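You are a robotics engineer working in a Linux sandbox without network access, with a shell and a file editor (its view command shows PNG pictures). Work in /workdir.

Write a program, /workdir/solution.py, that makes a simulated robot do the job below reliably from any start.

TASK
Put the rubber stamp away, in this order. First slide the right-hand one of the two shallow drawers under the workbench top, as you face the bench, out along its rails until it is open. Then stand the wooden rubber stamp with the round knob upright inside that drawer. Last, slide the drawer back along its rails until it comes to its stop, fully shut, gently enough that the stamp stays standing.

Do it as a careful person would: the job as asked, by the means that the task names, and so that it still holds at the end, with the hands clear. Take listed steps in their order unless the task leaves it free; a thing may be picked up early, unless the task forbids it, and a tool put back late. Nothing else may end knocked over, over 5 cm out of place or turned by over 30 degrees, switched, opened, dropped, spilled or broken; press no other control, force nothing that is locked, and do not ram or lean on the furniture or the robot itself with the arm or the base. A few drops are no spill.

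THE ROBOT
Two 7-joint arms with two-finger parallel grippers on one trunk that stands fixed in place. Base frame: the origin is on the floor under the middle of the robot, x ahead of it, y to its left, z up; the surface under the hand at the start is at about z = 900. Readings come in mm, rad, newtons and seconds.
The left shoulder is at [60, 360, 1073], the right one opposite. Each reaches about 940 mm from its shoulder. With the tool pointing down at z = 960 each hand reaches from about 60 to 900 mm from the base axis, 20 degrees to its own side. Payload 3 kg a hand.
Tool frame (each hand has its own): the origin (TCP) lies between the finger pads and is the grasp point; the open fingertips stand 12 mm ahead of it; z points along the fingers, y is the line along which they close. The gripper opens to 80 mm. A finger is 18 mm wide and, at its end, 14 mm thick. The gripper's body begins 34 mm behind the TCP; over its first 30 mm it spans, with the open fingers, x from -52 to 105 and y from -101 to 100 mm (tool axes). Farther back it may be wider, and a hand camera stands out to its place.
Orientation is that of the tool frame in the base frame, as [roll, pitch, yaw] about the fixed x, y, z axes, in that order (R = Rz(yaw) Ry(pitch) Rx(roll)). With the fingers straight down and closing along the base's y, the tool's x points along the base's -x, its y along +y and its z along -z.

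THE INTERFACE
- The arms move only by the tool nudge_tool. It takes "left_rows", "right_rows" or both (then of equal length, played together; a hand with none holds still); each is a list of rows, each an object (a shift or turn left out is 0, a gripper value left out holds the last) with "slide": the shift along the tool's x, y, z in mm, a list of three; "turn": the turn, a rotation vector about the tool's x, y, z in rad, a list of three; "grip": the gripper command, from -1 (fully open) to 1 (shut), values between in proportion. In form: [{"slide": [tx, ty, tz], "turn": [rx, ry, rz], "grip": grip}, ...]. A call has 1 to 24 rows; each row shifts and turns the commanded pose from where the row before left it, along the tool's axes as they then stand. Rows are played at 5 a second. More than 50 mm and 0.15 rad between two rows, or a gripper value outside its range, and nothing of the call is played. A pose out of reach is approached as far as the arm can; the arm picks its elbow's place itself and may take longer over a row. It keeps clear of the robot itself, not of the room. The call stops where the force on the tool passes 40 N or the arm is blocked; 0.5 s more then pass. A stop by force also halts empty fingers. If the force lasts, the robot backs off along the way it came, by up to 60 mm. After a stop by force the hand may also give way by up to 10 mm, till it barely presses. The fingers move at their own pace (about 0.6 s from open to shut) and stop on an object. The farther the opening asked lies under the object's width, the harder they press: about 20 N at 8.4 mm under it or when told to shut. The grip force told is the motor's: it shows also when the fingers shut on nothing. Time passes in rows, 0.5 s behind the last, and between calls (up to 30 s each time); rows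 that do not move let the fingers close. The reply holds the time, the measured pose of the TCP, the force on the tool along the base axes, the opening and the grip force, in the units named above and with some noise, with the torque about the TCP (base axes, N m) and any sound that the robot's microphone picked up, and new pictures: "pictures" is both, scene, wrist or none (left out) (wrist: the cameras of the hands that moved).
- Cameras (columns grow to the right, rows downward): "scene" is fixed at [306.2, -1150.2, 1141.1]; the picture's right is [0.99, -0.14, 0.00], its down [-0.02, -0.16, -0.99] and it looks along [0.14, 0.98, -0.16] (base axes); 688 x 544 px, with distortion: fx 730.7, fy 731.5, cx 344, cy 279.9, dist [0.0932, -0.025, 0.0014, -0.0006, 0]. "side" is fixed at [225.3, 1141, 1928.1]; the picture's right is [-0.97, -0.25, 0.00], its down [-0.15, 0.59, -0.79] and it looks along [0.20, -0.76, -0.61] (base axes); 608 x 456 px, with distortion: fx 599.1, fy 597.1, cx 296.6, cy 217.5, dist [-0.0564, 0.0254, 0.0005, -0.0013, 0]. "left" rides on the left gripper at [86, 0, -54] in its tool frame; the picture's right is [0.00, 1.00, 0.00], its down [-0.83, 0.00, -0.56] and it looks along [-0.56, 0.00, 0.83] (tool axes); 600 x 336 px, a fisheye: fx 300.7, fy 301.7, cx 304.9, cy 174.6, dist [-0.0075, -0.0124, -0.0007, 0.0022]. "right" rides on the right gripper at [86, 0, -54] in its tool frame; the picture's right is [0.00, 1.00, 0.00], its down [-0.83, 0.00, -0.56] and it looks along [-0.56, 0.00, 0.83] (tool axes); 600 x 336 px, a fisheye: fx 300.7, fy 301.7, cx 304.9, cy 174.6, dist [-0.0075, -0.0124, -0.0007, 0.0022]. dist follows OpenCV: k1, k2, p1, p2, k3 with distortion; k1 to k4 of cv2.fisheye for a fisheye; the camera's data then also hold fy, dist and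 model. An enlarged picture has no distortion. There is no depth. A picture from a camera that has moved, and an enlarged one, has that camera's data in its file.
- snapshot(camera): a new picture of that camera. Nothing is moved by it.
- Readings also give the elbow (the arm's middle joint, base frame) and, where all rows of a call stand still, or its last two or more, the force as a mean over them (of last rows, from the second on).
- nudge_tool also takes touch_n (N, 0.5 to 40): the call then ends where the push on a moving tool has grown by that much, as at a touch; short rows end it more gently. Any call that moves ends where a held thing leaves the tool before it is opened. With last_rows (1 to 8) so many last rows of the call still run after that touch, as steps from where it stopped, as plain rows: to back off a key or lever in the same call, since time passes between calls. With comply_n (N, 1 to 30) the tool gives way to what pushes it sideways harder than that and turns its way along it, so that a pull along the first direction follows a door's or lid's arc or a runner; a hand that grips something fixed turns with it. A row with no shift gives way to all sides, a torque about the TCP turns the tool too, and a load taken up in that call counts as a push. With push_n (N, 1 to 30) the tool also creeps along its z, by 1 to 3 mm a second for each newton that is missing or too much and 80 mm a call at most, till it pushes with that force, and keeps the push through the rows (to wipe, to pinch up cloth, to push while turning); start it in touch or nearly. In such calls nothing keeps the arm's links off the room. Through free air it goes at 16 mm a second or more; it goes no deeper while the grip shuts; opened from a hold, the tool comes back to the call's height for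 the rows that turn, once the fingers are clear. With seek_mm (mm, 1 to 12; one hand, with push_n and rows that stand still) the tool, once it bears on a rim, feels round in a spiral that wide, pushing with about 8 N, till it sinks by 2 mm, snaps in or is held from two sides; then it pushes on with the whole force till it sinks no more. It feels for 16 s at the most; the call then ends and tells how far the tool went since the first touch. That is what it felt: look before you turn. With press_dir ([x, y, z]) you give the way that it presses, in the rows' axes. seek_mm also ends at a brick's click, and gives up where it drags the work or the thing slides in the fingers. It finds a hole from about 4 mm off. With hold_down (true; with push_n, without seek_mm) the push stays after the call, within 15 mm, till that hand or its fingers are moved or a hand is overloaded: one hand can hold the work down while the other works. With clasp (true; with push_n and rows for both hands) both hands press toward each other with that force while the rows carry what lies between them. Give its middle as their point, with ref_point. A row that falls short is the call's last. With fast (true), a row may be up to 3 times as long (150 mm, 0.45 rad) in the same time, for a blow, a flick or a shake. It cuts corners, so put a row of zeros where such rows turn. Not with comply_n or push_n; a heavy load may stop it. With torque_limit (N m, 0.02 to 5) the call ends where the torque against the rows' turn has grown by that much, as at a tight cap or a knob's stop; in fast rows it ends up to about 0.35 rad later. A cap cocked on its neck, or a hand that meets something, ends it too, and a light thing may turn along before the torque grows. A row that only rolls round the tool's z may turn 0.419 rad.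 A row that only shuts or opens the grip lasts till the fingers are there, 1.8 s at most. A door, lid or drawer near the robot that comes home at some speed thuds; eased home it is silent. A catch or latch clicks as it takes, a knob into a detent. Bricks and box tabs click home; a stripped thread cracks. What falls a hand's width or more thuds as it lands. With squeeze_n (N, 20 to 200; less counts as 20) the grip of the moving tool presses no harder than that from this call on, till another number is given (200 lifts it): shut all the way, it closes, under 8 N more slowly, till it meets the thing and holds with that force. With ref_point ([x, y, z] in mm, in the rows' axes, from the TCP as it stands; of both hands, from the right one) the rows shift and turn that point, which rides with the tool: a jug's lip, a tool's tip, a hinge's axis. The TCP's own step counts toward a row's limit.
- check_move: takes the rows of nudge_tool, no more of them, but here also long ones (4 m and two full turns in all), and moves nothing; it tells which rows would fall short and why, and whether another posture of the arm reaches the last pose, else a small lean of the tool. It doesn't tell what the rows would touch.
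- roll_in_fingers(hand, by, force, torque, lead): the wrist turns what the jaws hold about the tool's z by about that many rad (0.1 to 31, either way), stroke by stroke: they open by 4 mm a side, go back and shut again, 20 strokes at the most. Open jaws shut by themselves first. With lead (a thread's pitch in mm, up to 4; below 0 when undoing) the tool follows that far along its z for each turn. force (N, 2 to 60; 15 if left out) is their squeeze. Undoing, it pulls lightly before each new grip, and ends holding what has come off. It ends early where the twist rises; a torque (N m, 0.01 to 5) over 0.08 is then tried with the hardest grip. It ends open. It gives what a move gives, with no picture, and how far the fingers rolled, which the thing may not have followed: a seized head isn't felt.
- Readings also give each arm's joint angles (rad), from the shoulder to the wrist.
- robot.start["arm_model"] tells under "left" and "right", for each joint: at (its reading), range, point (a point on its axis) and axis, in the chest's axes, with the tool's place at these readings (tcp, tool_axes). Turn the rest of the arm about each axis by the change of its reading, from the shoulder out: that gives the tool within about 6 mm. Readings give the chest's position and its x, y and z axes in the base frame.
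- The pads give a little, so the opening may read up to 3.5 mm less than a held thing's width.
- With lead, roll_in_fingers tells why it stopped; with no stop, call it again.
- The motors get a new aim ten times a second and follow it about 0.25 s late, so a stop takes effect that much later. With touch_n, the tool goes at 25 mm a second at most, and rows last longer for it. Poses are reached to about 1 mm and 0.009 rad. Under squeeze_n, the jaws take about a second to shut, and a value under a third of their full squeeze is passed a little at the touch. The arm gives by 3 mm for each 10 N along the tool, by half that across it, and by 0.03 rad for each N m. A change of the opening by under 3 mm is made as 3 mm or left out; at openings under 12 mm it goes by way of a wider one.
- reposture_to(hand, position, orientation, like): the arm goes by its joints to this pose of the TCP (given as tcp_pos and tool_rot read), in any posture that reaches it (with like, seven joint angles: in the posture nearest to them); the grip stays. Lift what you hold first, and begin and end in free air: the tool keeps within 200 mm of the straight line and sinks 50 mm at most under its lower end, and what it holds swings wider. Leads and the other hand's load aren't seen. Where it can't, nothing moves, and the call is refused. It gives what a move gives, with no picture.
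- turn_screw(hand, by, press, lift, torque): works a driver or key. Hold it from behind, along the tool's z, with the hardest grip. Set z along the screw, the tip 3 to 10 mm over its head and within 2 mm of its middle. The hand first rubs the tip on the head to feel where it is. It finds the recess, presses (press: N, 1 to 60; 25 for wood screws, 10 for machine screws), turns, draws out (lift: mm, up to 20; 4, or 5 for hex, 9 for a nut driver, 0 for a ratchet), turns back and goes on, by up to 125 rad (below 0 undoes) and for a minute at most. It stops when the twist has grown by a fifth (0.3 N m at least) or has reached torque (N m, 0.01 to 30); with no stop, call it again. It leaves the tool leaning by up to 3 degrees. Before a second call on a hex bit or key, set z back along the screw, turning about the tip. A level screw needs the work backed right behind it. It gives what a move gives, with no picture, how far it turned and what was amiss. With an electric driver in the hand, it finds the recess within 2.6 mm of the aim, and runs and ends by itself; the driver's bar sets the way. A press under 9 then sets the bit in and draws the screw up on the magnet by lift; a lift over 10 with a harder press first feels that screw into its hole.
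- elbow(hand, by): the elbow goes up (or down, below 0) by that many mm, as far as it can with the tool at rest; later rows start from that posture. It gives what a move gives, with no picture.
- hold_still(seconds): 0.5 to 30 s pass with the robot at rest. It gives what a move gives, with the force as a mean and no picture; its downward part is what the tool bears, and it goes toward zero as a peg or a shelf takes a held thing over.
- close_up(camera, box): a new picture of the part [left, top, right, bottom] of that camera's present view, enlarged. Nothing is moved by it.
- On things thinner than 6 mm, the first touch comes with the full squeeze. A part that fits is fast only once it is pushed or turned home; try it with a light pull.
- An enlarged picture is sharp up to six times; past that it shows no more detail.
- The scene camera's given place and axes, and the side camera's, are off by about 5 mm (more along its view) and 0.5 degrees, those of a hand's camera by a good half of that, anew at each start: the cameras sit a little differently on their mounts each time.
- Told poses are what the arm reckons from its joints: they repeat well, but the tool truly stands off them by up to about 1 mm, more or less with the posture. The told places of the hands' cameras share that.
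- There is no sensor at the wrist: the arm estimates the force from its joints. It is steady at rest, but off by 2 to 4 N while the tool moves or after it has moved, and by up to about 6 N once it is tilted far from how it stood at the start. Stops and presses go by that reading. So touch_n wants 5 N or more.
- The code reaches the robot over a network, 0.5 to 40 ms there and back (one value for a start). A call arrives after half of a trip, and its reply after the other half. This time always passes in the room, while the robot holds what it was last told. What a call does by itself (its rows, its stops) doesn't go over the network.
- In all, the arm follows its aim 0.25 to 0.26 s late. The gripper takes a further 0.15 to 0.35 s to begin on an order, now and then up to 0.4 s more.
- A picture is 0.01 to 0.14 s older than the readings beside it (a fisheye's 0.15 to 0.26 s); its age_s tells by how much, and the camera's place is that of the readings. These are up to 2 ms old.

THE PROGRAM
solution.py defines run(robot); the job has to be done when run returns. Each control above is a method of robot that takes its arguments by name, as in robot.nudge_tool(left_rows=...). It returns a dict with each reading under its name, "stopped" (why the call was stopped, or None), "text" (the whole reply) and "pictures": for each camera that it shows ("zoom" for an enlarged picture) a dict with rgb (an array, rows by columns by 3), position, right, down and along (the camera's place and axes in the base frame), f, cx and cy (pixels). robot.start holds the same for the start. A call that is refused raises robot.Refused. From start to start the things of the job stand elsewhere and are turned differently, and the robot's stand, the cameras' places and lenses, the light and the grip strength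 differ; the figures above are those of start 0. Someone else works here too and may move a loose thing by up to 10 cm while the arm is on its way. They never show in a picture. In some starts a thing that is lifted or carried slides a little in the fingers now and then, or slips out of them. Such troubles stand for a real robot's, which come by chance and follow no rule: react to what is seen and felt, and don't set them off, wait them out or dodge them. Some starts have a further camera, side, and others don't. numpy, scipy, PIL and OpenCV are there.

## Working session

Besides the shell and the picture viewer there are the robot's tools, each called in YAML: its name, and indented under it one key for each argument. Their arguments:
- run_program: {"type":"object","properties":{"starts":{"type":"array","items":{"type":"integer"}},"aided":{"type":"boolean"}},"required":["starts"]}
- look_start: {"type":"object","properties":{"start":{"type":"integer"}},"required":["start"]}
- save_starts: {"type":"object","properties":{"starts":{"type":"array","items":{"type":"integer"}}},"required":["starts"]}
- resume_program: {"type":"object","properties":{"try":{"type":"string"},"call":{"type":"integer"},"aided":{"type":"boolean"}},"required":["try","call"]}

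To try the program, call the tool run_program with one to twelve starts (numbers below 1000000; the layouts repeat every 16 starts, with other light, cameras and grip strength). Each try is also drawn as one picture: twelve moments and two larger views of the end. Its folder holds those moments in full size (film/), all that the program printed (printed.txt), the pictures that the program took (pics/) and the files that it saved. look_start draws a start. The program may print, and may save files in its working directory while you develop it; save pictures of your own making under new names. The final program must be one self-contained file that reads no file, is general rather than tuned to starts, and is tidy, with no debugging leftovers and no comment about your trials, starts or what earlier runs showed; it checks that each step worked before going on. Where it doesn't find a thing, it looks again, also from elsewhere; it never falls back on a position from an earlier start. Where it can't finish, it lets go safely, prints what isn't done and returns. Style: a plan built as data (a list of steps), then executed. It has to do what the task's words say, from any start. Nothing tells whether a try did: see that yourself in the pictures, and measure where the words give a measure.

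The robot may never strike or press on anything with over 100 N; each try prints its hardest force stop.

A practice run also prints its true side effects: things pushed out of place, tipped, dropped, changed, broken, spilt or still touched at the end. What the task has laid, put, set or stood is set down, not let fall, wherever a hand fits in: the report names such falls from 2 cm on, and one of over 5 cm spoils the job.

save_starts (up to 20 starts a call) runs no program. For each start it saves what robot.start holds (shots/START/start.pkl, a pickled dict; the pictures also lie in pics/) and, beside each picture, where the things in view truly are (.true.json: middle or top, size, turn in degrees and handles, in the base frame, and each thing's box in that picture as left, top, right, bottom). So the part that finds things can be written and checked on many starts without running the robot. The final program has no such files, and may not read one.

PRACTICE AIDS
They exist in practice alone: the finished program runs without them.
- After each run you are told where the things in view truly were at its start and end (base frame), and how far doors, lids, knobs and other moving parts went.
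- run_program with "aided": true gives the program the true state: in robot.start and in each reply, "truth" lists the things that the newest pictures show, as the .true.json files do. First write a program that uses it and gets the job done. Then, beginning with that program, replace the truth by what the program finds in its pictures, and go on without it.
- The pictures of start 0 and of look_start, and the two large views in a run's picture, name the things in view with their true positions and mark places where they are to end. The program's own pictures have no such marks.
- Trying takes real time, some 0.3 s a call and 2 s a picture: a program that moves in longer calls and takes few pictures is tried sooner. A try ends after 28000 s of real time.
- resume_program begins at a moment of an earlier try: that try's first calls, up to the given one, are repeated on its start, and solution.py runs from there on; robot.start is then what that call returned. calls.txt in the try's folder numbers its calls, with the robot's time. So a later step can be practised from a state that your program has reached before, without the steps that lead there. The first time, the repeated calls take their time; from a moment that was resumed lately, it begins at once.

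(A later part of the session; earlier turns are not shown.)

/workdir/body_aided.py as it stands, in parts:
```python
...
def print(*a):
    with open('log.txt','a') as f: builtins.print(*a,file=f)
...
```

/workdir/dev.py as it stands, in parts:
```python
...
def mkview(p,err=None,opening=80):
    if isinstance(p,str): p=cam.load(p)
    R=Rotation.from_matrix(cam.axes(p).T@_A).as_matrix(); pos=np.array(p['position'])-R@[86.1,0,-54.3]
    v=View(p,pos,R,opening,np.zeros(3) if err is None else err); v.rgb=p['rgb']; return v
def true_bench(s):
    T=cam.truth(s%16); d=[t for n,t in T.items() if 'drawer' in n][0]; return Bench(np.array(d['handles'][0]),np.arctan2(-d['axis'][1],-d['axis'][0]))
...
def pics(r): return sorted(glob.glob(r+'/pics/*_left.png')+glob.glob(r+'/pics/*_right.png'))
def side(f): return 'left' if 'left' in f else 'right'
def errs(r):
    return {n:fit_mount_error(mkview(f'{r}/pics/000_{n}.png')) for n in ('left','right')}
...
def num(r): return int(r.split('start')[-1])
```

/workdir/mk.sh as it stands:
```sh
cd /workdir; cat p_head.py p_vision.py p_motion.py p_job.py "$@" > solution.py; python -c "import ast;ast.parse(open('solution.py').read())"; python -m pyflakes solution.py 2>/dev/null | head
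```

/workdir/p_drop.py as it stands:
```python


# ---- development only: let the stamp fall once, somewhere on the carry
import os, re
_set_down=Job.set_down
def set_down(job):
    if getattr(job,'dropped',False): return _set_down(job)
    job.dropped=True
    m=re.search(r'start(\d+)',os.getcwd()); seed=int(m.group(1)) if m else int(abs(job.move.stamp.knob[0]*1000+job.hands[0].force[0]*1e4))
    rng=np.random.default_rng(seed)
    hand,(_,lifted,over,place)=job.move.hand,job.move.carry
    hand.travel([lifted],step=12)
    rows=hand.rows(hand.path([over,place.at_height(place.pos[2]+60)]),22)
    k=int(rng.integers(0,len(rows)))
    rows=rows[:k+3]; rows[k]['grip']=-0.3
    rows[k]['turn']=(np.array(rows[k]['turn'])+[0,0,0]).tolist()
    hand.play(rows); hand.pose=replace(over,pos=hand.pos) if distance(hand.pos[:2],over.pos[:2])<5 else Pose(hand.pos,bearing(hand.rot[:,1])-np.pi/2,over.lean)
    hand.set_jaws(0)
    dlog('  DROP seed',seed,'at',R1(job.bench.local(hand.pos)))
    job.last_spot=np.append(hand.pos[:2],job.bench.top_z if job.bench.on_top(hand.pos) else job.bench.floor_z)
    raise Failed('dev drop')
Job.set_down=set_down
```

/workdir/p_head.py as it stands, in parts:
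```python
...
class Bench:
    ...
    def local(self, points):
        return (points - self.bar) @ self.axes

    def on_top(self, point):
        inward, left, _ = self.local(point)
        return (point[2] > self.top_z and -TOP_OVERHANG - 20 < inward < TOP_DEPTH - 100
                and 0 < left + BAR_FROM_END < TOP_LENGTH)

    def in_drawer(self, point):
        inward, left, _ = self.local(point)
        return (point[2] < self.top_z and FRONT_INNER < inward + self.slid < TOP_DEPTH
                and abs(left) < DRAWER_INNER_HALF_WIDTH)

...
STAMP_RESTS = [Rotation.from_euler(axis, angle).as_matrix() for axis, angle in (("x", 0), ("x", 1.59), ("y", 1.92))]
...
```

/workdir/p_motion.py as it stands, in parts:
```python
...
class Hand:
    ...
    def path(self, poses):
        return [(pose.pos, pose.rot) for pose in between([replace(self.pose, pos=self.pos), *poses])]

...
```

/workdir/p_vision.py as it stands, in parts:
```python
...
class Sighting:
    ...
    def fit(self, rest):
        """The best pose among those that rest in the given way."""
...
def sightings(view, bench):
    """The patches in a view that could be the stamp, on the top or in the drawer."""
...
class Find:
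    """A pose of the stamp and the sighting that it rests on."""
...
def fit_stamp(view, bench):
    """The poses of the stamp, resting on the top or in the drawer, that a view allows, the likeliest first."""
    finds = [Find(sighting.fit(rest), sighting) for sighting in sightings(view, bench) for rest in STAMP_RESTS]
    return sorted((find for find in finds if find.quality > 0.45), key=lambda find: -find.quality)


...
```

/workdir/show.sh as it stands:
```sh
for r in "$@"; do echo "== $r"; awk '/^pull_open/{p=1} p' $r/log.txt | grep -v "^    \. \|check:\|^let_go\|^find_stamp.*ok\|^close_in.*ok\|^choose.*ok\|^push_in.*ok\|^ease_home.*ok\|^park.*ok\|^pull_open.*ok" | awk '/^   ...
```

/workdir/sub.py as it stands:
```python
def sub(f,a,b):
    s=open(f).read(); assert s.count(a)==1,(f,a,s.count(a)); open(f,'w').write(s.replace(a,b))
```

```bash
cd /workdir && sh show.sh runs/027_start304 runs/027_start306 runs/027_start312 | cut -c1-150 | grep -v noplan
```

```text
== runs/027_start304
  fit 63 mid=[794.3, 100.3, 922.9] tilt=110 q=[0.74, 0.73] | true ([799.0, 105.0, 939.0], 0) err=[10.0, -4.6, 13.6] (+1)
  plan left grasp yaw=-0.34 lean=0.41 -> [-185.5, 108.4, 7.3] yaw=0.01 lean=0.41 height=1007 upright=True checks=2
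  fit 74 mid=[795.1, 106.2, 939.0] tilt=0 q=[0.9, 0.61, 0.54] | true ([799.0, 105.0, 939.0], 0) err=[3.8, -0.2, -1.6] (+1)
  DROP seed 304 at [-185.4, 108.8, 128.1]
move_stamp [76-82] FAILED dev drop 
  fit 100 mid=[568.6, -99.9, 762.6] tilt=91 q=[0.46] | true ([572.0, -100.0, 763.0], 89) err=[3.3, 0.1, 0.7] (+2)
  plan right DRAG yaw=0.01 lean=0.35 -> [-167.9, -97.8, 0.4] yaw=0.01 lean=0.35 height=798 upright=False checks=2
  fit 110 mid=[569.2, -100.8, 762.6] tilt=91 q=[0.88, 0.88] | true ([572.0, -100.0, 763.0], 89) err=[2.7, -0.8, -0.6] (+1)
move_stamp [113-115] ok 
  fit 137 mid=[472.0, -102.4, 762.6] tilt=91 q=[0.5, 0.5] | true ([476.0, -101.0, 763.0], 89) err=[4.0, -1.4, 0.8] (+3)
check_stamp [115-137] FAILED it does not stand there yet 
  plan right grasp yaw=3.28 lean=-0.20 -> [45.0, 100.0, 165.5] yaw=3.15 lean=-1.64 height=1007 upright=True checks=2
  fit 148 mid=[473.9, -101.2, 762.6] tilt=91 q=[0.82] | true ([476.0, -101.0, 763.0], 89) err=[-2.1, -0.1, -0.0] (+1)
move_stamp [151-159] ok 
  fit 172 mid=[648.6, 87.8, 939.0] tilt=0 q=[0.74, 0.61, 0.54] | true ([654.0, 92.0, 939.0], 0) err=[5.1, -4.2, -1.9] (+1)
check_stamp [159-172] FAILED it does not stand there yet 
  plan left grasp yaw=-0.43 lean=0.02 -> [-185.5, 95.4, 7.0] yaw=-0.64 lean=0.02 height=1007 upright=True checks=2
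  fit 183 mid=[651.4, 92.6, 939.0] tilt=0 q=[0.91, 0.67, 0.63] | true ([654.0, 92.0, 939.0], 0) err=[2.6, -0.6, -0.1] (+1)
move_stamp [185-193] ok 
  fit 200 mid=[426.2, 84.0, 786.0] tilt=0 q=[0.82] | true ([429.0, 83.0, 786.0], 0) err=[2.8, 1.1, 0.3] (+0)
check_stamp [193-200] ok 
check_shut [220-224] ok bar=[613.8, -8.0, 798.0] yaw=0.52 slid=0.0
== runs/027_start306
  fit 60 mid=[657.6, 70.4, 939.0] tilt=0 q=[0.9, 0.66, 0.66] | true ([660.0, 70.0, 939.0], 0) err=[2.2, 0.4, -0.8] (+0)
  plan left grasp yaw=-0.45 lean=0.07 -> [-186.0, 30.9, 7.0] yaw=-0.66 lean=0.07 height=1007 upright=True checks=2
  fit 69 mid=[659.0, 71.1, 939.0] tilt=0 q=[0.94, 0.76, 0.64] | true ([660.0, 70.0, 939.0], 0) err=[1.4, 0.5, -0.1] (+1)
move_stamp [71-75] FAILED the held thing left the tool 
  fit 85 mid=[655.7, 69.4, 939.0] tilt=0 q=[0.82, 0.79] | true ([659.0, 71.0, 939.0], 0) err=[3.1, -1.7, -1.1] (+1)
  plan left grasp yaw=-0.80 lean=0.07 -> [-186.0, 29.8, 7.0] yaw=-0.66 lean=0.07 height=1007 upright=True checks=2
  fit 95 mid=[658.7, 73.1, 939.0] tilt=0 q=[0.93, 0.75, 0.63] | true ([659.0, 71.0, 939.0], 0) err=[1.7, 1.2, -0.1] (+1)
move_stamp [97-101] FAILED the held thing left the tool 
  fit 111 mid=[659.4, 69.6, 939.0] tilt=0 q=[0.83, 0.8] | true ([663.0, 71.0, 939.0], 0) err=[3.4, -1.5, -1.2] (+1)
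  plan left grasp yaw=-0.01 lean=0.08 -> [-186.0, 30.1, 7.0] yaw=-0.66 lean=0.08 height=1007 upright=True checks=2
  fit 121 mid=[660.8, 71.5, 939.0] tilt=0 q=[0.96, 0.66, 0.64] | true ([663.0, 71.0, 939.0], 0) err=[2.1, 0.5, -0.2] (+1)
move_stamp [123-129] FAILED the held thing left the tool 
  fit 137 mid=[429.3, 164.3, 786.0] tilt=0 q=[0.75, 0.54, 0.47] | true ([431.0, 164.0, 786.0], 0) err=[1.6, 0.3, 0.2] (+0)
  plan left grasp yaw=-0.49 lean=0.00 -> [-186.0, 122.3, 7.0] yaw=-0.49 lean=0.00 height=854 upright=True checks=2
  fit 146 mid=[430.3, 165.2, 786.0] tilt=0 q=[0.88, 0.7, 0.6] | true ([431.0, 164.0, 786.0], 0) err=[1.2, 0.7, -0.0] (+1)
move_stamp [148-156] ok 
  fit 163 mid=[427.9, 164.1, 786.0] tilt=0 q=[0.84] | true ([430.0, 164.0, 786.0], 0) err=[2.1, 0.1, 0.2] (+0)
check_stamp [156-163] ok 
check_shut [184-188] ok bar=[613.8, 40.0, 798.0] yaw=-0.62 slid=0.0
== runs/027_start312
  fit 67 mid=[865.1, 365.6, 939.0] tilt=0 q=[0.76, 0.64] | true ([867.0, 366.0, 939.0], 0) err=[1.8, -0.4, -0.7] (+2)
  plan left grasp yaw=0.01 lean=0.51 -> [-185.9, 150.0, 7.5] yaw=0.79 lean=0.51 height=1007 upright=True checks=2
  fit 77 mid=[863.9, 365.7, 939.0] tilt=0 q=[0.9, 0.74] | true ([867.0, 366.0, 939.0], 0) err=[2.7, -0.3, -1.5] (+1)
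  DROP seed 312 at [241.9, 215.8, 209.2]
move_stamp [79-85] FAILED dev drop 
  fit 93 mid=[880.4, 433.4, 915.6] tilt=91 q=[0.78] | true ([879.0, 434.0, 916.0], 89) err=[-1.2, -0.6, 0.8] (+0)
  plan left grasp yaw=1.03 lean=0.40 -> [-185.9, 150.0, -32.8] yaw=-0.78 lean=0.40 height=1007 upright=False checks=2
  fit 150 mid=[877.1, 430.3, 915.6] tilt=91 q=[0.88, 0.88] | true ([879.0, 434.0, 916.0], 89) err=[4.0, -0.3, -1.3] (+1)
move_stamp [153-161] ok 
  fit 176 mid=[361.4, 307.0, 762.6] tilt=91 q=[0.45] | true ([364.0, 304.0, 763.0], 89) err=[2.5, 3.1, 0.6] (+2)
check_stamp [161-176] FAILED it does not stand there yet 
  plan left grasp yaw=-0.76 lean=-0.55 -> [-185.9, 150.0, 15.2] yaw=-1.57 lean=0.89 height=854 upright=True checks=2
  fit 186 mid=[458.2, 279.3, 786.0] tilt=0 q=[0.76] | true ([445.0, 311.0, 763.0], 89) err=[-14.7, -13.9, -36.0] (+1)
close_in [179-186] FAILED the stamp is not as it seemed from farther off 
  plan left grasp yaw=-0.20 lean=0.00 -> [-185.9, 139.8, 7.0] yaw=-0.25 lean=0.00 height=854 upright=True checks=2
  fit 196 mid=[446.6, 313.5, 762.6] tilt=91 q=[0.54] | true ([445.0, 311.0, 763.0], 89) err=[-1.0, 2.7, 0.4] (+0)
close_in [192-196] FAILED the stamp is not as it seemed from farther off 
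  plan left grasp yaw=1.31 lean=0.40 -> [-185.9, -0.0, 14.4] yaw=-1.57 lean=-1.04 height=854 upright=True checks=2
  fit 209 mid=[446.5, 313.3, 762.6] tilt=91 q=[0.9] | true ([445.0, 311.0, 763.0], 89) err=[-2.3, -0.8, 1.4] (+1)
move_stamp [212-220] ok 
  fit 227 mid=[377.1, 136.5, 786.0] tilt=0 q=[0.81, 0.53, 0.51] | true ([378.0, 136.0, 786.0], 0) err=[0.9, 0.5, 0.1] (+0)
check_stamp [220-227] ok 
check_shut [248-252] ok bar=[563.6, 140.0, 798.0] yaw=0.26 slid=0.0
```

```bash
cd /workdir && cat > t19.py <<'E'
from dev import *
from multiprocessing import Pool
import os
def one(r):
    out=[]
    E=errs(r); b=true_bench(num(r)); b.slid=410 if num(r)%16!=15 else 236
    for f in pics(r):
        n=int(os.path.basename(f)[:3])
        if n<60: continue
        e=E[side(f)]
        v=mkview(f,e if e is not None else None)
        if v.tool_pos[2]<1000: continue
        best={}
        for s in sightings(v,b):
            F=max((Find(s.fit(rest),s) for rest in STAMP_RESTS),key=lambda F:F.quality)
            out.append((f[14:],round(float(F.quality),2),np.round(b.local(F.stamp.knob)).tolist(),int(s.size)))
    return out
rs=sorted(glob.glob('/workdir/runs/01[5-9]_*')+glob.glob('/workdir/runs/02[27]_*'))
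with Pool(8) as p: res=sum(p.map(one,rs),[])
q=np.array([x[1] for x in res]); print(len(res),np.histogram(q,np.arange(-1,1.01,0.1))[0])
for x in sorted(res,key=lambda x:x[1]):
    if 0.05<x[1]<0.56: print(x)
E
nproc; time python t19.py
```

```text
2
366 [  0   0   0   0   0   0   1   3   5   2   3   1   0   2   3  13  22  59 127 125]
('027_start306/pics/084_left.png', 0.18, [-76.0, -512.0, 117.0], 1010)
('027_start306/pics/088_left.png', 0.3, [-53.0, -380.0, 164.0], 486)
('022_start210/pics/083_left.png', 0.32, [-81.0, -512.0, 117.0], 1294)
('027_start304/pics/161_left.png', 0.45, [-121.0, -87.0, -36.0], 993)
('027_start312/pics/203_left.png', 0.45, [-186.0, 150.0, -36.0], 1358)
('027_start304/pics/125_left.png', 0.46, [-24.0, -86.0, -36.0], 982)
('019_start122/pics/081_left.png', 0.5, [-43.0, -525.0, 164.0], 576)
('027_start304/pics/166_right.png', 0.5, [-119.0, -90.0, -36.0], 449)
('027_start304/pics/166_right.png', 0.5, [-119.0, -90.0, -36.0], 930)
('027_start312/pics/076_left.png', 0.51, [301.0, 224.0, 164.0], 1448)
('027_start312/pics/195_left.png', 0.53, [-184.0, 147.0, -36.0], 1028)
('015_start59/pics/159_right.png', 0.54, [-187.0, -84.0, -36.0], 1290)
('015_start52/pics/110_left.png', 0.55, [-71.0, 107.0, -36.0], 1483)
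('027_start304/pics/113_left.png', 0.55, [-24.0, -87.0, -36.0], 722)
('027_start304/pics/113_left.png', 0.55, [-24.0, -88.0, -36.0], 773)
real	1m2.760s
user	1m57.703s
sys	0m1.666s
```

```bash
cd /workdir && python - <<'E'
from sub import sub
sub('p_vision.py','''    return sorted((find for find in finds if find.quality > 0.45), key=lambda find: -find.quality)
''','''    finds = [find for find in finds if bench.on_top(find.stamp.knob) or bench.in_drawer(find.stamp.knob)]
    return sorted((find for find in finds if find.quality > 0.35), key=lambda find: -find.quality)
''')
E
sh mk.sh p_dev.py p_drop.py
```

```text
(no output)
```

run_program:
  starts: [319,335,321,323,329,331]
  aided: true

```text
start 319: the program ran to its end; ended at 128 s after 92 calls; force stops 0; side effects: stamp tipped; stamp was dropped, not set down; rubber stamp was let fall 9 cm into its place; picture: runs/028_start319/film.png
truly, at the start (base frame, mm): right dispatch bench drawer middle [662.0, -533.0, 778.0], slid to 0.0 (shut 0.0, open 415.0); rubber stamp middle [486.0, -561.0, 939.0], turned 122.0 degrees; desk fan vanes middle [446.0, -828.0, 1165.0], turned to 0.0 degrees (shut 0.0, open 180.0); desk fan speed dial middle [426.0, -808.0, 947.0], turned to 0.0 degrees (shut 0.0, open 120.0); desk fan middle [476.0, -858.0, 1099.0], turned -135.0 degrees; sponge middle [699.0, -670.0, 916.0]
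truly, at the end (base frame, mm): right dispatch bench drawer middle [492.0, -364.0, 778.0], slid to 239.3 (shut 0.0, open 415.0); rubber stamp middle [404.0, -433.0, 763.0], turned 99.0 degrees; right dispatch bench drawer inside top [565.0, -436.0, 747.0], turned -135.0 degrees; desk fan vanes middle [446.0, -828.0, 1165.0], turned to 0.0 degrees (shut 0.0, open 180.0)
truly, parts that move: right dispatch bench drawer slides from 0 (shut) to 415 (open) mm: 0 at the start, 0 to 239.3 on the way, 239.3 at the end; desk fan vanes turns from 0 (shut) to 180 (open) degrees: 0 at the start, 0 to 0 on the way, 0 at the end; desk fan speed dial turns from 0 (shut) to 120 (open) degrees: 0 at the start, 0 to 0 on the way, 0 at the end; ink pad lid turns from 0 (shut) to 180 (open) degrees: 180 at the start, 180 to 180 on the way, 180 at the end; spray bottle trigger turns from 0 (shut) to 20 (open) degrees: -0 at the start, -0 to -0 on the way, -0 at the end
Could not move the stamp: dev drop.
Could not choose how to take the stamp: the stamp is where no hand can take it.
Could not choose how to take the stamp: the stamp is where no hand can take it.
Could not choose how to take the stamp: the stamp is where no hand can take it.
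Not done: choose how to take the stamp; bring the hand to the stamp; move the stamp; see the stamp standing in the drawer; slide the drawer in; ease the drawer home; feel that the drawer is shut; take the hands clear.

start 335: the program ran to its end; ended at 202 s after 132 calls; force stops 0; side effects: none; picture: runs/028_start335/film.png
truly, at the start (base frame, mm): right dispatch bench drawer middle [662.0, -533.0, 778.0], slid to 0.0 (shut 0.0, open 415.0); rubber stamp middle [486.0, -561.0, 939.0], turned 123.0 degrees; desk fan vanes middle [446.0, -828.0, 1165.0], turned to 0.0 degrees (shut 0.0, open 180.0)
truly, at the end (base frame, mm): right dispatch bench drawer middle [662.0, -533.0, 778.0], slid to 0.0 (shut 0.0, open 415.0); rubber stamp middle [530.0, -606.0, 786.0], turned 95.0 degrees; desk fan vanes middle [446.0, -828.0, 1165.0], turned to 0.0 degrees (shut 0.0, open 180.0)
truly, parts that move: right dispatch bench drawer slides from 0 (shut) to 415 (open) mm: 0 at the start, 0 to 236.4 on the way, 0 at the end; desk fan vanes turns from 0 (shut) to 180 (open) degrees: 0 at the start, 0 to 0 on the way, 0 at the end; ink pad lid turns from 0 (shut) to 180 (open) degrees: 180 at the start, 180 to 180 on the way, 180 at the end; desk fan speed dial turns from 0 (shut) to 120 (open) degrees: 0 at the start, 0 to 0 on the way, 0 at the end; spray bottle trigger turns from 0 (shut) to 20 (open) degrees: -0 at the start, -0 to -0 on the way, -0 at the end
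Could not move the stamp: dev drop.
The stamp stands in the drawer and the drawer is shut.

start 321: the program ran to its end; ended at 246 s after 140 calls; force stops 0; side effects: none; picture: runs/028_start321/film.png
truly, at the start (base frame, mm): right dispatch bench drawer middle [795.0, 91.0, 778.0], slid to 0.0 (shut 0.0, open 415.0); rubber stamp middle [703.0, 91.0, 939.0], turned -91.0 degrees; stock card middle [688.0, 300.0, 900.0], turned -85.0 degrees; desk fan vanes middle [851.0, -270.0, 1165.0], turned to 0.0 degrees (shut 0.0, open 180.0); stock card middle [698.0, 460.0, 900.0], turned -90.0 degrees; desk fan speed dial middle [823.0, -270.0, 947.0], turned to 0.0 degrees (shut 0.0, open 120.0); ink pad middle [790.0, 210.0, 907.0], turned -90.0 degrees; desk fan middle [893.0, -270.0, 1099.0], turned -90.0 degrees; boxed bulb middle [728.0, 620.0, 957.0], turned -77.0 degrees; ink pad lid middle [862.0, 210.0, 902.0], turned to 180.0 degrees (shut 0.0, open 180.0)
truly, at the end (base frame, mm): right dispatch bench drawer middle [795.0, 91.0, 778.0], slid to 0.0 (shut 0.0, open 415.0); rubber stamp middle [843.0, 88.0, 786.0], turned -102.0 degrees
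truly, parts that move: right dispatch bench drawer slides from 0 (shut) to 415 (open) mm: 0 at the start, 0 to 415 on the way, 0 at the end; desk fan vanes turns from 0 (shut) to 180 (open) degrees: 0 at the start, 0 to 0 on the way, 0 at the end; desk fan speed dial turns from 0 (shut) to 120 (open) degrees: 0 at the start, 0 to 0 on the way, 0 at the end; ink pad lid turns from 0 (shut) to 180 (open) degrees: 180 at the start, 180 to 180 on the way, 180 at the end
Could not move the stamp: dev drop.
The stamp stands in the drawer and the drawer is shut.

start 323: the program ran to its end; ended at 285 s after 158 calls; force stops 0; side effects: none; picture: runs/028_start323/film.png
truly, at the start (base frame, mm): right dispatch bench drawer middle [845.0, 91.0, 778.0], slid to 0.0 (shut 0.0, open 415.0); rubber stamp middle [673.0, 169.0, 939.0], turned -167.0 degrees; stock card middle [738.0, 300.0, 900.0], turned -85.0 degrees; desk fan vanes middle [901.0, -270.0, 1165.0], turned to 0.0 degrees (shut 0.0, open 180.0); stock card middle [748.0, 460.0, 900.0], turned -90.0 degrees; desk fan speed dial middle [873.0, -270.0, 947.0], turned to 0.0 degrees (shut 0.0, open 120.0); desk fan middle [943.0, -270.0, 1099.0], turned -90.0 degrees
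truly, at the end (base frame, mm): right dispatch bench drawer middle [845.0, 91.0, 778.0], slid to 0.0 (shut 0.0, open 415.0); rubber stamp middle [891.0, 82.0, 786.0], turned -1.0 degrees
truly, parts that move: right dispatch bench drawer slides from 0 (shut) to 415 (open) mm: 0 at the start, 0 to 415 on the way, 0 at the end; desk fan vanes turns from 0 (shut) to 180 (open) degrees: 0 at the start, 0 to 0 on the way, 0 at the end; desk fan speed dial turns from 0 (shut) to 120 (open) degrees: 0 at the start, 0 to 0 on the way, 0 at the end; ink pad lid turns from 0 (shut) to 180 (open) degrees: 180 at the start, 180 to 180 on the way, 180 at the end
Could not move the stamp: dev drop.
The stamp stands in the drawer and the drawer is shut.

start 329: the program ran to its end; ended at 572 s after 375 calls; force stops 0; side effects: none; picture: runs/028_start329/film.png
truly, at the start (base frame, mm): right dispatch bench drawer middle [795.0, 91.0, 778.0], slid to 0.0 (shut 0.0, open 415.0); rubber stamp middle [809.0, 33.0, 939.0], turned -177.0 degrees; desk fan vanes middle [851.0, -270.0, 1165.0], turned to 0.0 degrees (shut 0.0, open 180.0); desk fan speed dial middle [823.0, -270.0, 947.0], turned to 0.0 degrees (shut 0.0, open 120.0); desk fan middle [893.0, -270.0, 1099.0], turned -90.0 degrees; stock card middle [688.0, 300.0, 900.0], turned -85.0 degrees; stock card middle [698.0, 460.0, 900.0], turned -90.0 degrees; sponge middle [918.0, 20.0, 916.0]; ink pad middle [798.0, 210.0, 907.0], turned -90.0 degrees; boxed bulb middle [728.0, 620.0, 957.0], turned -77.0 degrees; ink pad lid middle [870.0, 210.0, 902.0], turned to 180.0 degrees (shut 0.0, open 180.0)
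truly, at the end (base frame, mm): right dispatch bench drawer middle [795.0, 91.0, 778.0], slid to 0.0 (shut 0.0, open 415.0); rubber stamp middle [841.0, 229.0, 786.0], turned -180.0 degrees
truly, parts that move: right dispatch bench drawer slides from 0 (shut) to 415 (open) mm: 0 at the start, 0 to 415 on the way, 0 at the end; desk fan vanes turns from 0 (shut) to 180 (open) degrees: 0 at the start, 0 to 0 on the way, 0 at the end; desk fan speed dial turns from 0 (shut) to 120 (open) degrees: 0 at the start, 0 to 0 on the way, 0 at the end; ink pad lid turns from 0 (shut) to 180 (open) degrees: 180 at the start, 180 to 180 on the way, 180 at the end; spray bottle trigger turns from 0 (shut) to 20 (open) degrees: -0 at the start, -0 to -0 on the way, -0 at the end
Could not move the stamp: dev drop.
Could not see the stamp standing in the drawer: it does not stand there yet.
Could not see the stamp standing in the drawer: it does not stand there yet.
Could not move the stamp: the held thing left the tool.
Could not move the stamp: the held thing left the tool.
Could not move the stamp: the held thing left the tool.
Could not bring the hand to the stamp: the stamp is not as it seemed from farther off.
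Could not bring the hand to the stamp: the stamp is not as it seemed from farther off.
Could not see the stamp standing in the drawer: it does not stand there yet.
Could not see the stamp standing in the drawer: it does not stand there yet.
The stamp stands in the drawer and the drawer is shut.

start 331: the program ran to its end; ended at 268 s after 171 calls; force stops 0; side effects: none; picture: runs/028_start331/film.png
truly, at the start (base frame, mm): right dispatch bench drawer middle [845.0, 41.0, 778.0], slid to 0.0 (shut 0.0, open 415.0); rubber stamp middle [795.0, -70.0, 939.0], turned -35.0 degrees; stock card middle [738.0, 250.0, 900.0], turned -85.0 degrees; ink pad middle [841.0, 160.0, 907.0], turned -90.0 degrees; stock card middle [748.0, 410.0, 900.0], turned -90.0 degrees; ink pad lid middle [913.0, 160.0, 902.0], turned to 180.0 degrees (shut 0.0, open 180.0); desk fan vanes middle [901.0, -320.0, 1165.0], turned to 0.0 degrees (shut 0.0, open 180.0); boxed bulb middle [778.0, 570.0, 957.0], turned -77.0 degrees; desk fan speed dial middle [873.0, -320.0, 947.0], turned to 0.0 degrees (shut 0.0, open 120.0)
truly, at the end (base frame, mm): right dispatch bench drawer middle [845.0, 41.0, 778.0], slid to -0.0 (shut 0.0, open 415.0); rubber stamp middle [896.0, -21.0, 786.0], turned 179.0 degrees
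truly, parts that move: right dispatch bench drawer slides from 0 (shut) to 415 (open) mm: 0 at the start, 0 to 415 on the way, -0 at the end; ink pad lid turns from 0 (shut) to 180 (open) degrees: 180 at the start, 180 to 180 on the way, 180 at the end; desk fan vanes turns from 0 (shut) to 180 (open) degrees: 0 at the start, 0 to 0 on the way, 0 at the end; desk fan speed dial turns from 0 (shut) to 120 (open) degrees: 0 at the start, 0 to 0 on the way, 0 at the end; spray bottle trigger turns from 0 (shut) to 20 (open) degrees: -0 at the start, -0 to -0 on the way, -0 at the end
Could not move the stamp: dev drop.
The stamp stands in the drawer and the drawer is shut.
```

```bash
cd /workdir && sh show.sh runs/028_start329 | cut -c1-140 | grep -v "noplan" | awk '/^  fit/{sub(/ q=.*\| true/," true"); sub(/err=.*/,"")} {print}'; grep "left the tool" -B1 runs/028_start329/log.txt | grep "^    \." | cut -c1-130
```

```text
== runs/028_start329
  fit 64 mid=[807.1, 28.7, 939.0] tilt=0 true ([809.0, 33.0, 939.0], 0) 
  plan left grasp yaw=-0.42 lean=0.55 -> [-186.4, -61.5, 7.6] yaw=-1.56 lean=0.55 height=1007 upright=True checks=2
  fit 73 mid=[805.5, 32.6, 939.0] tilt=0 true ([809.0, 33.0, 939.0], 0) 
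  DROP seed 329 at [-186.3, -61.8, 189.2]
move_stamp [75-81] FAILED dev drop 
  fit 89 mid=[567.6, -36.5, 762.6] tilt=91 true ([569.0, -32.0, 763.0], 89) 
  plan right DRAG yaw=0.01 lean=0.35 -> [-163.9, -139.4, 0.4] yaw=0.01 lean=0.35 height=798 upright=False checks=2
  fit 100 mid=[566.3, -33.9, 762.6] tilt=91 true ([569.0, -32.0, 763.0], 89) 
move_stamp [103-105] ok 
  fit 112 mid=[472.7, -35.6, 762.6] tilt=91 true ([474.0, -32.0, 763.0], 89) 
check_stamp [105-112] FAILED it does not stand there yet 
  plan right grasp yaw=3.69 lean=-0.20 -> [45.0, 100.0, 165.5] yaw=3.15 lean=-1.64 height=1007 upright=True checks=4
  fit 125 mid=[472.1, -33.4, 762.6] tilt=91 true ([474.0, -32.0, 763.0], 89) 
move_stamp [128-136] ok 
  fit 148 mid=[653.6, 182.4, 939.0] tilt=0 true ([659.0, 188.0, 939.0], 0) 
check_stamp [136-148] FAILED it does not stand there yet 
  plan left grasp yaw=-0.29 lean=0.00 -> [-186.4, 93.9, 7.0] yaw=-0.46 lean=0.00 height=1007 upright=True checks=2
  fit 158 mid=[657.1, 187.5, 939.0] tilt=0 true ([659.0, 188.0, 939.0], 0) 
move_stamp [160-166] FAILED the held thing left the tool 
  fit 182 mid=[409.5, 301.3, 762.6] tilt=91 true ([410.0, 305.0, 763.0], 89) 
  plan left grasp yaw=-1.55 lean=0.00 -> [-186.4, 150.0, 12.8] yaw=-1.56 lean=-1.44 height=854 upright=True checks=2
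  fit 191 mid=[410.2, 302.0, 762.6] tilt=91 true ([410.0, 305.0, 763.0], 89) 
move_stamp [194-198] FAILED the held thing left the tool 
  fit 210 mid=[408.9, 301.5, 762.6] tilt=91 true ([410.0, 307.0, 763.0], 89) 
  plan left grasp yaw=-1.58 lean=0.40 -> [-186.4, 150.0, 14.4] yaw=-1.56 lean=-1.04 height=854 upright=True checks=2
  fit 219 mid=[409.2, 305.1, 762.6] tilt=91 true ([410.0, 307.0, 763.0], 89) 
move_stamp [222-226] FAILED the held thing left the tool 
  fit 242 mid=[408.7, 305.7, 762.6] tilt=91 true ([410.0, 312.0, 763.0], 89) 
  plan left grasp yaw=1.53 lean=-0.55 -> [-186.4, 150.0, 15.2] yaw=-1.56 lean=0.89 height=854 upright=True checks=2
  fit 251 mid=[409.6, 307.2, 762.6] tilt=91 true ([410.0, 312.0, 763.0], 89) 
  PROPPED mid=[409.7, 308.1, 767.1] tilt=103 0.84
close_in [244-251] FAILED the stamp is not as it seemed from farther off 
  plan left grasp yaw=1.53 lean=-0.55 -> [45.0, -100.0, 168.2] yaw=0.01 lean=1.09 height=1007 upright=True checks=2
  fit 261 mid=[409.9, 307.3, 762.6] tilt=91 true ([410.0, 312.0, 763.0], 89) 
close_in [257-261] FAILED the stamp is not as it seemed from farther off 
  plan left grasp yaw=1.54 lean=-0.55 -> [-186.4, 150.0, 15.2] yaw=-1.56 lean=0.89 height=854 upright=True checks=2
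  fit 274 mid=[409.5, 307.2, 762.6] tilt=91 true ([410.0, 312.0, 763.0], 89) 
  PROPPED mid=[409.5, 308.7, 767.0] tilt=103 0.87
move_stamp [277-286] ok 
  fit 293 mid=[420.3, 293.7, 762.6] tilt=91 true ([421.0, 299.0, 763.0], 89) 
check_stamp [286-293] FAILED it does not stand there yet 
  plan left DRAG yaw=0.01 lean=0.00 -> [-177.5, 98.3, -1.9] yaw=0.01 lean=0.00 height=796 upright=False checks=2
  fit 303 mid=[420.0, 295.3, 762.6] tilt=91 true ([421.0, 299.0, 763.0], 89) 
move_stamp [306-308] ok 
  fit 319 mid=[429.7, 213.9, 762.6] tilt=91 true ([431.0, 218.0, 763.0], 89) 
check_stamp [308-319] FAILED it does not stand there yet 
  plan left grasp yaw=-1.39 lean=0.00 -> [-186.4, 150.0, 12.8] yaw=-1.56 lean=-1.44 height=854 upright=True checks=2
  fit 329 mid=[430.6, 215.1, 762.6] tilt=91 true ([431.0, 218.0, 763.0], 89) 
move_stamp [332-340] ok 
  fit 347 mid=[424.7, 227.0, 786.0] tilt=0 true ([426.0, 229.0, 786.0], 0) 
check_stamp [340-347] ok 
check_shut [367-371] ok bar=[614.1, 88.0, 798.0] yaw=0.65 slid=0.0
    . 165 nudge l t=269.8 p=[426.8, 179.1, 1006.7] F=[-0.9, 1.4, -1.5] w=30.0 g=35.6 q=[0.5, -0.3, -0.0, 2.6, -0.0, 0.9, 0.0] 
    . 166 nudge l t=272.0 p=[427.0, 179.0, 844.1] F=[0.1, 0.1, 0.9] w=18.8 g=0.1 q=[0.5, 0.1, -0.0, 2.7, 0.0, 0.4, -0.0] ['stopped
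    . 197 nudge l t=307.5 p=[410.1, 324.5, 761.7] F=[0.5, 1.0, 0.4] w=30.4 g=35.2 q=[0.2, 0.3, -0.0, 2.8, 0.2, 0.0, -1.6] 
    . 198 nudge l t=309.0 p=[410.3, 325.0, 822.8] F=[1.1, 0.1, -2.6] w=0.0 g=27.2 q=[0.3, 0.0, -0.2, 2.9, 0.0, 0.2, -1.5] ['stoppe
    . 225 nudge l t=342.1 p=[409.7, 329.2, 765.1] F=[1.0, 3.3, 0.7] w=29.9 g=35.0 q=[1.0, 0.5, -0.9, 2.7, 1.5, 0.8, -2.8] 
    . 226 nudge l t=343.6 p=[409.6, 329.2, 818.6] F=[1.6, 2.3, 0.0] w=0.0 g=27.7 q=[1.1, 0.2, -1.1, 2.7, 1.2, 0.6, -2.6] ['stopped
```

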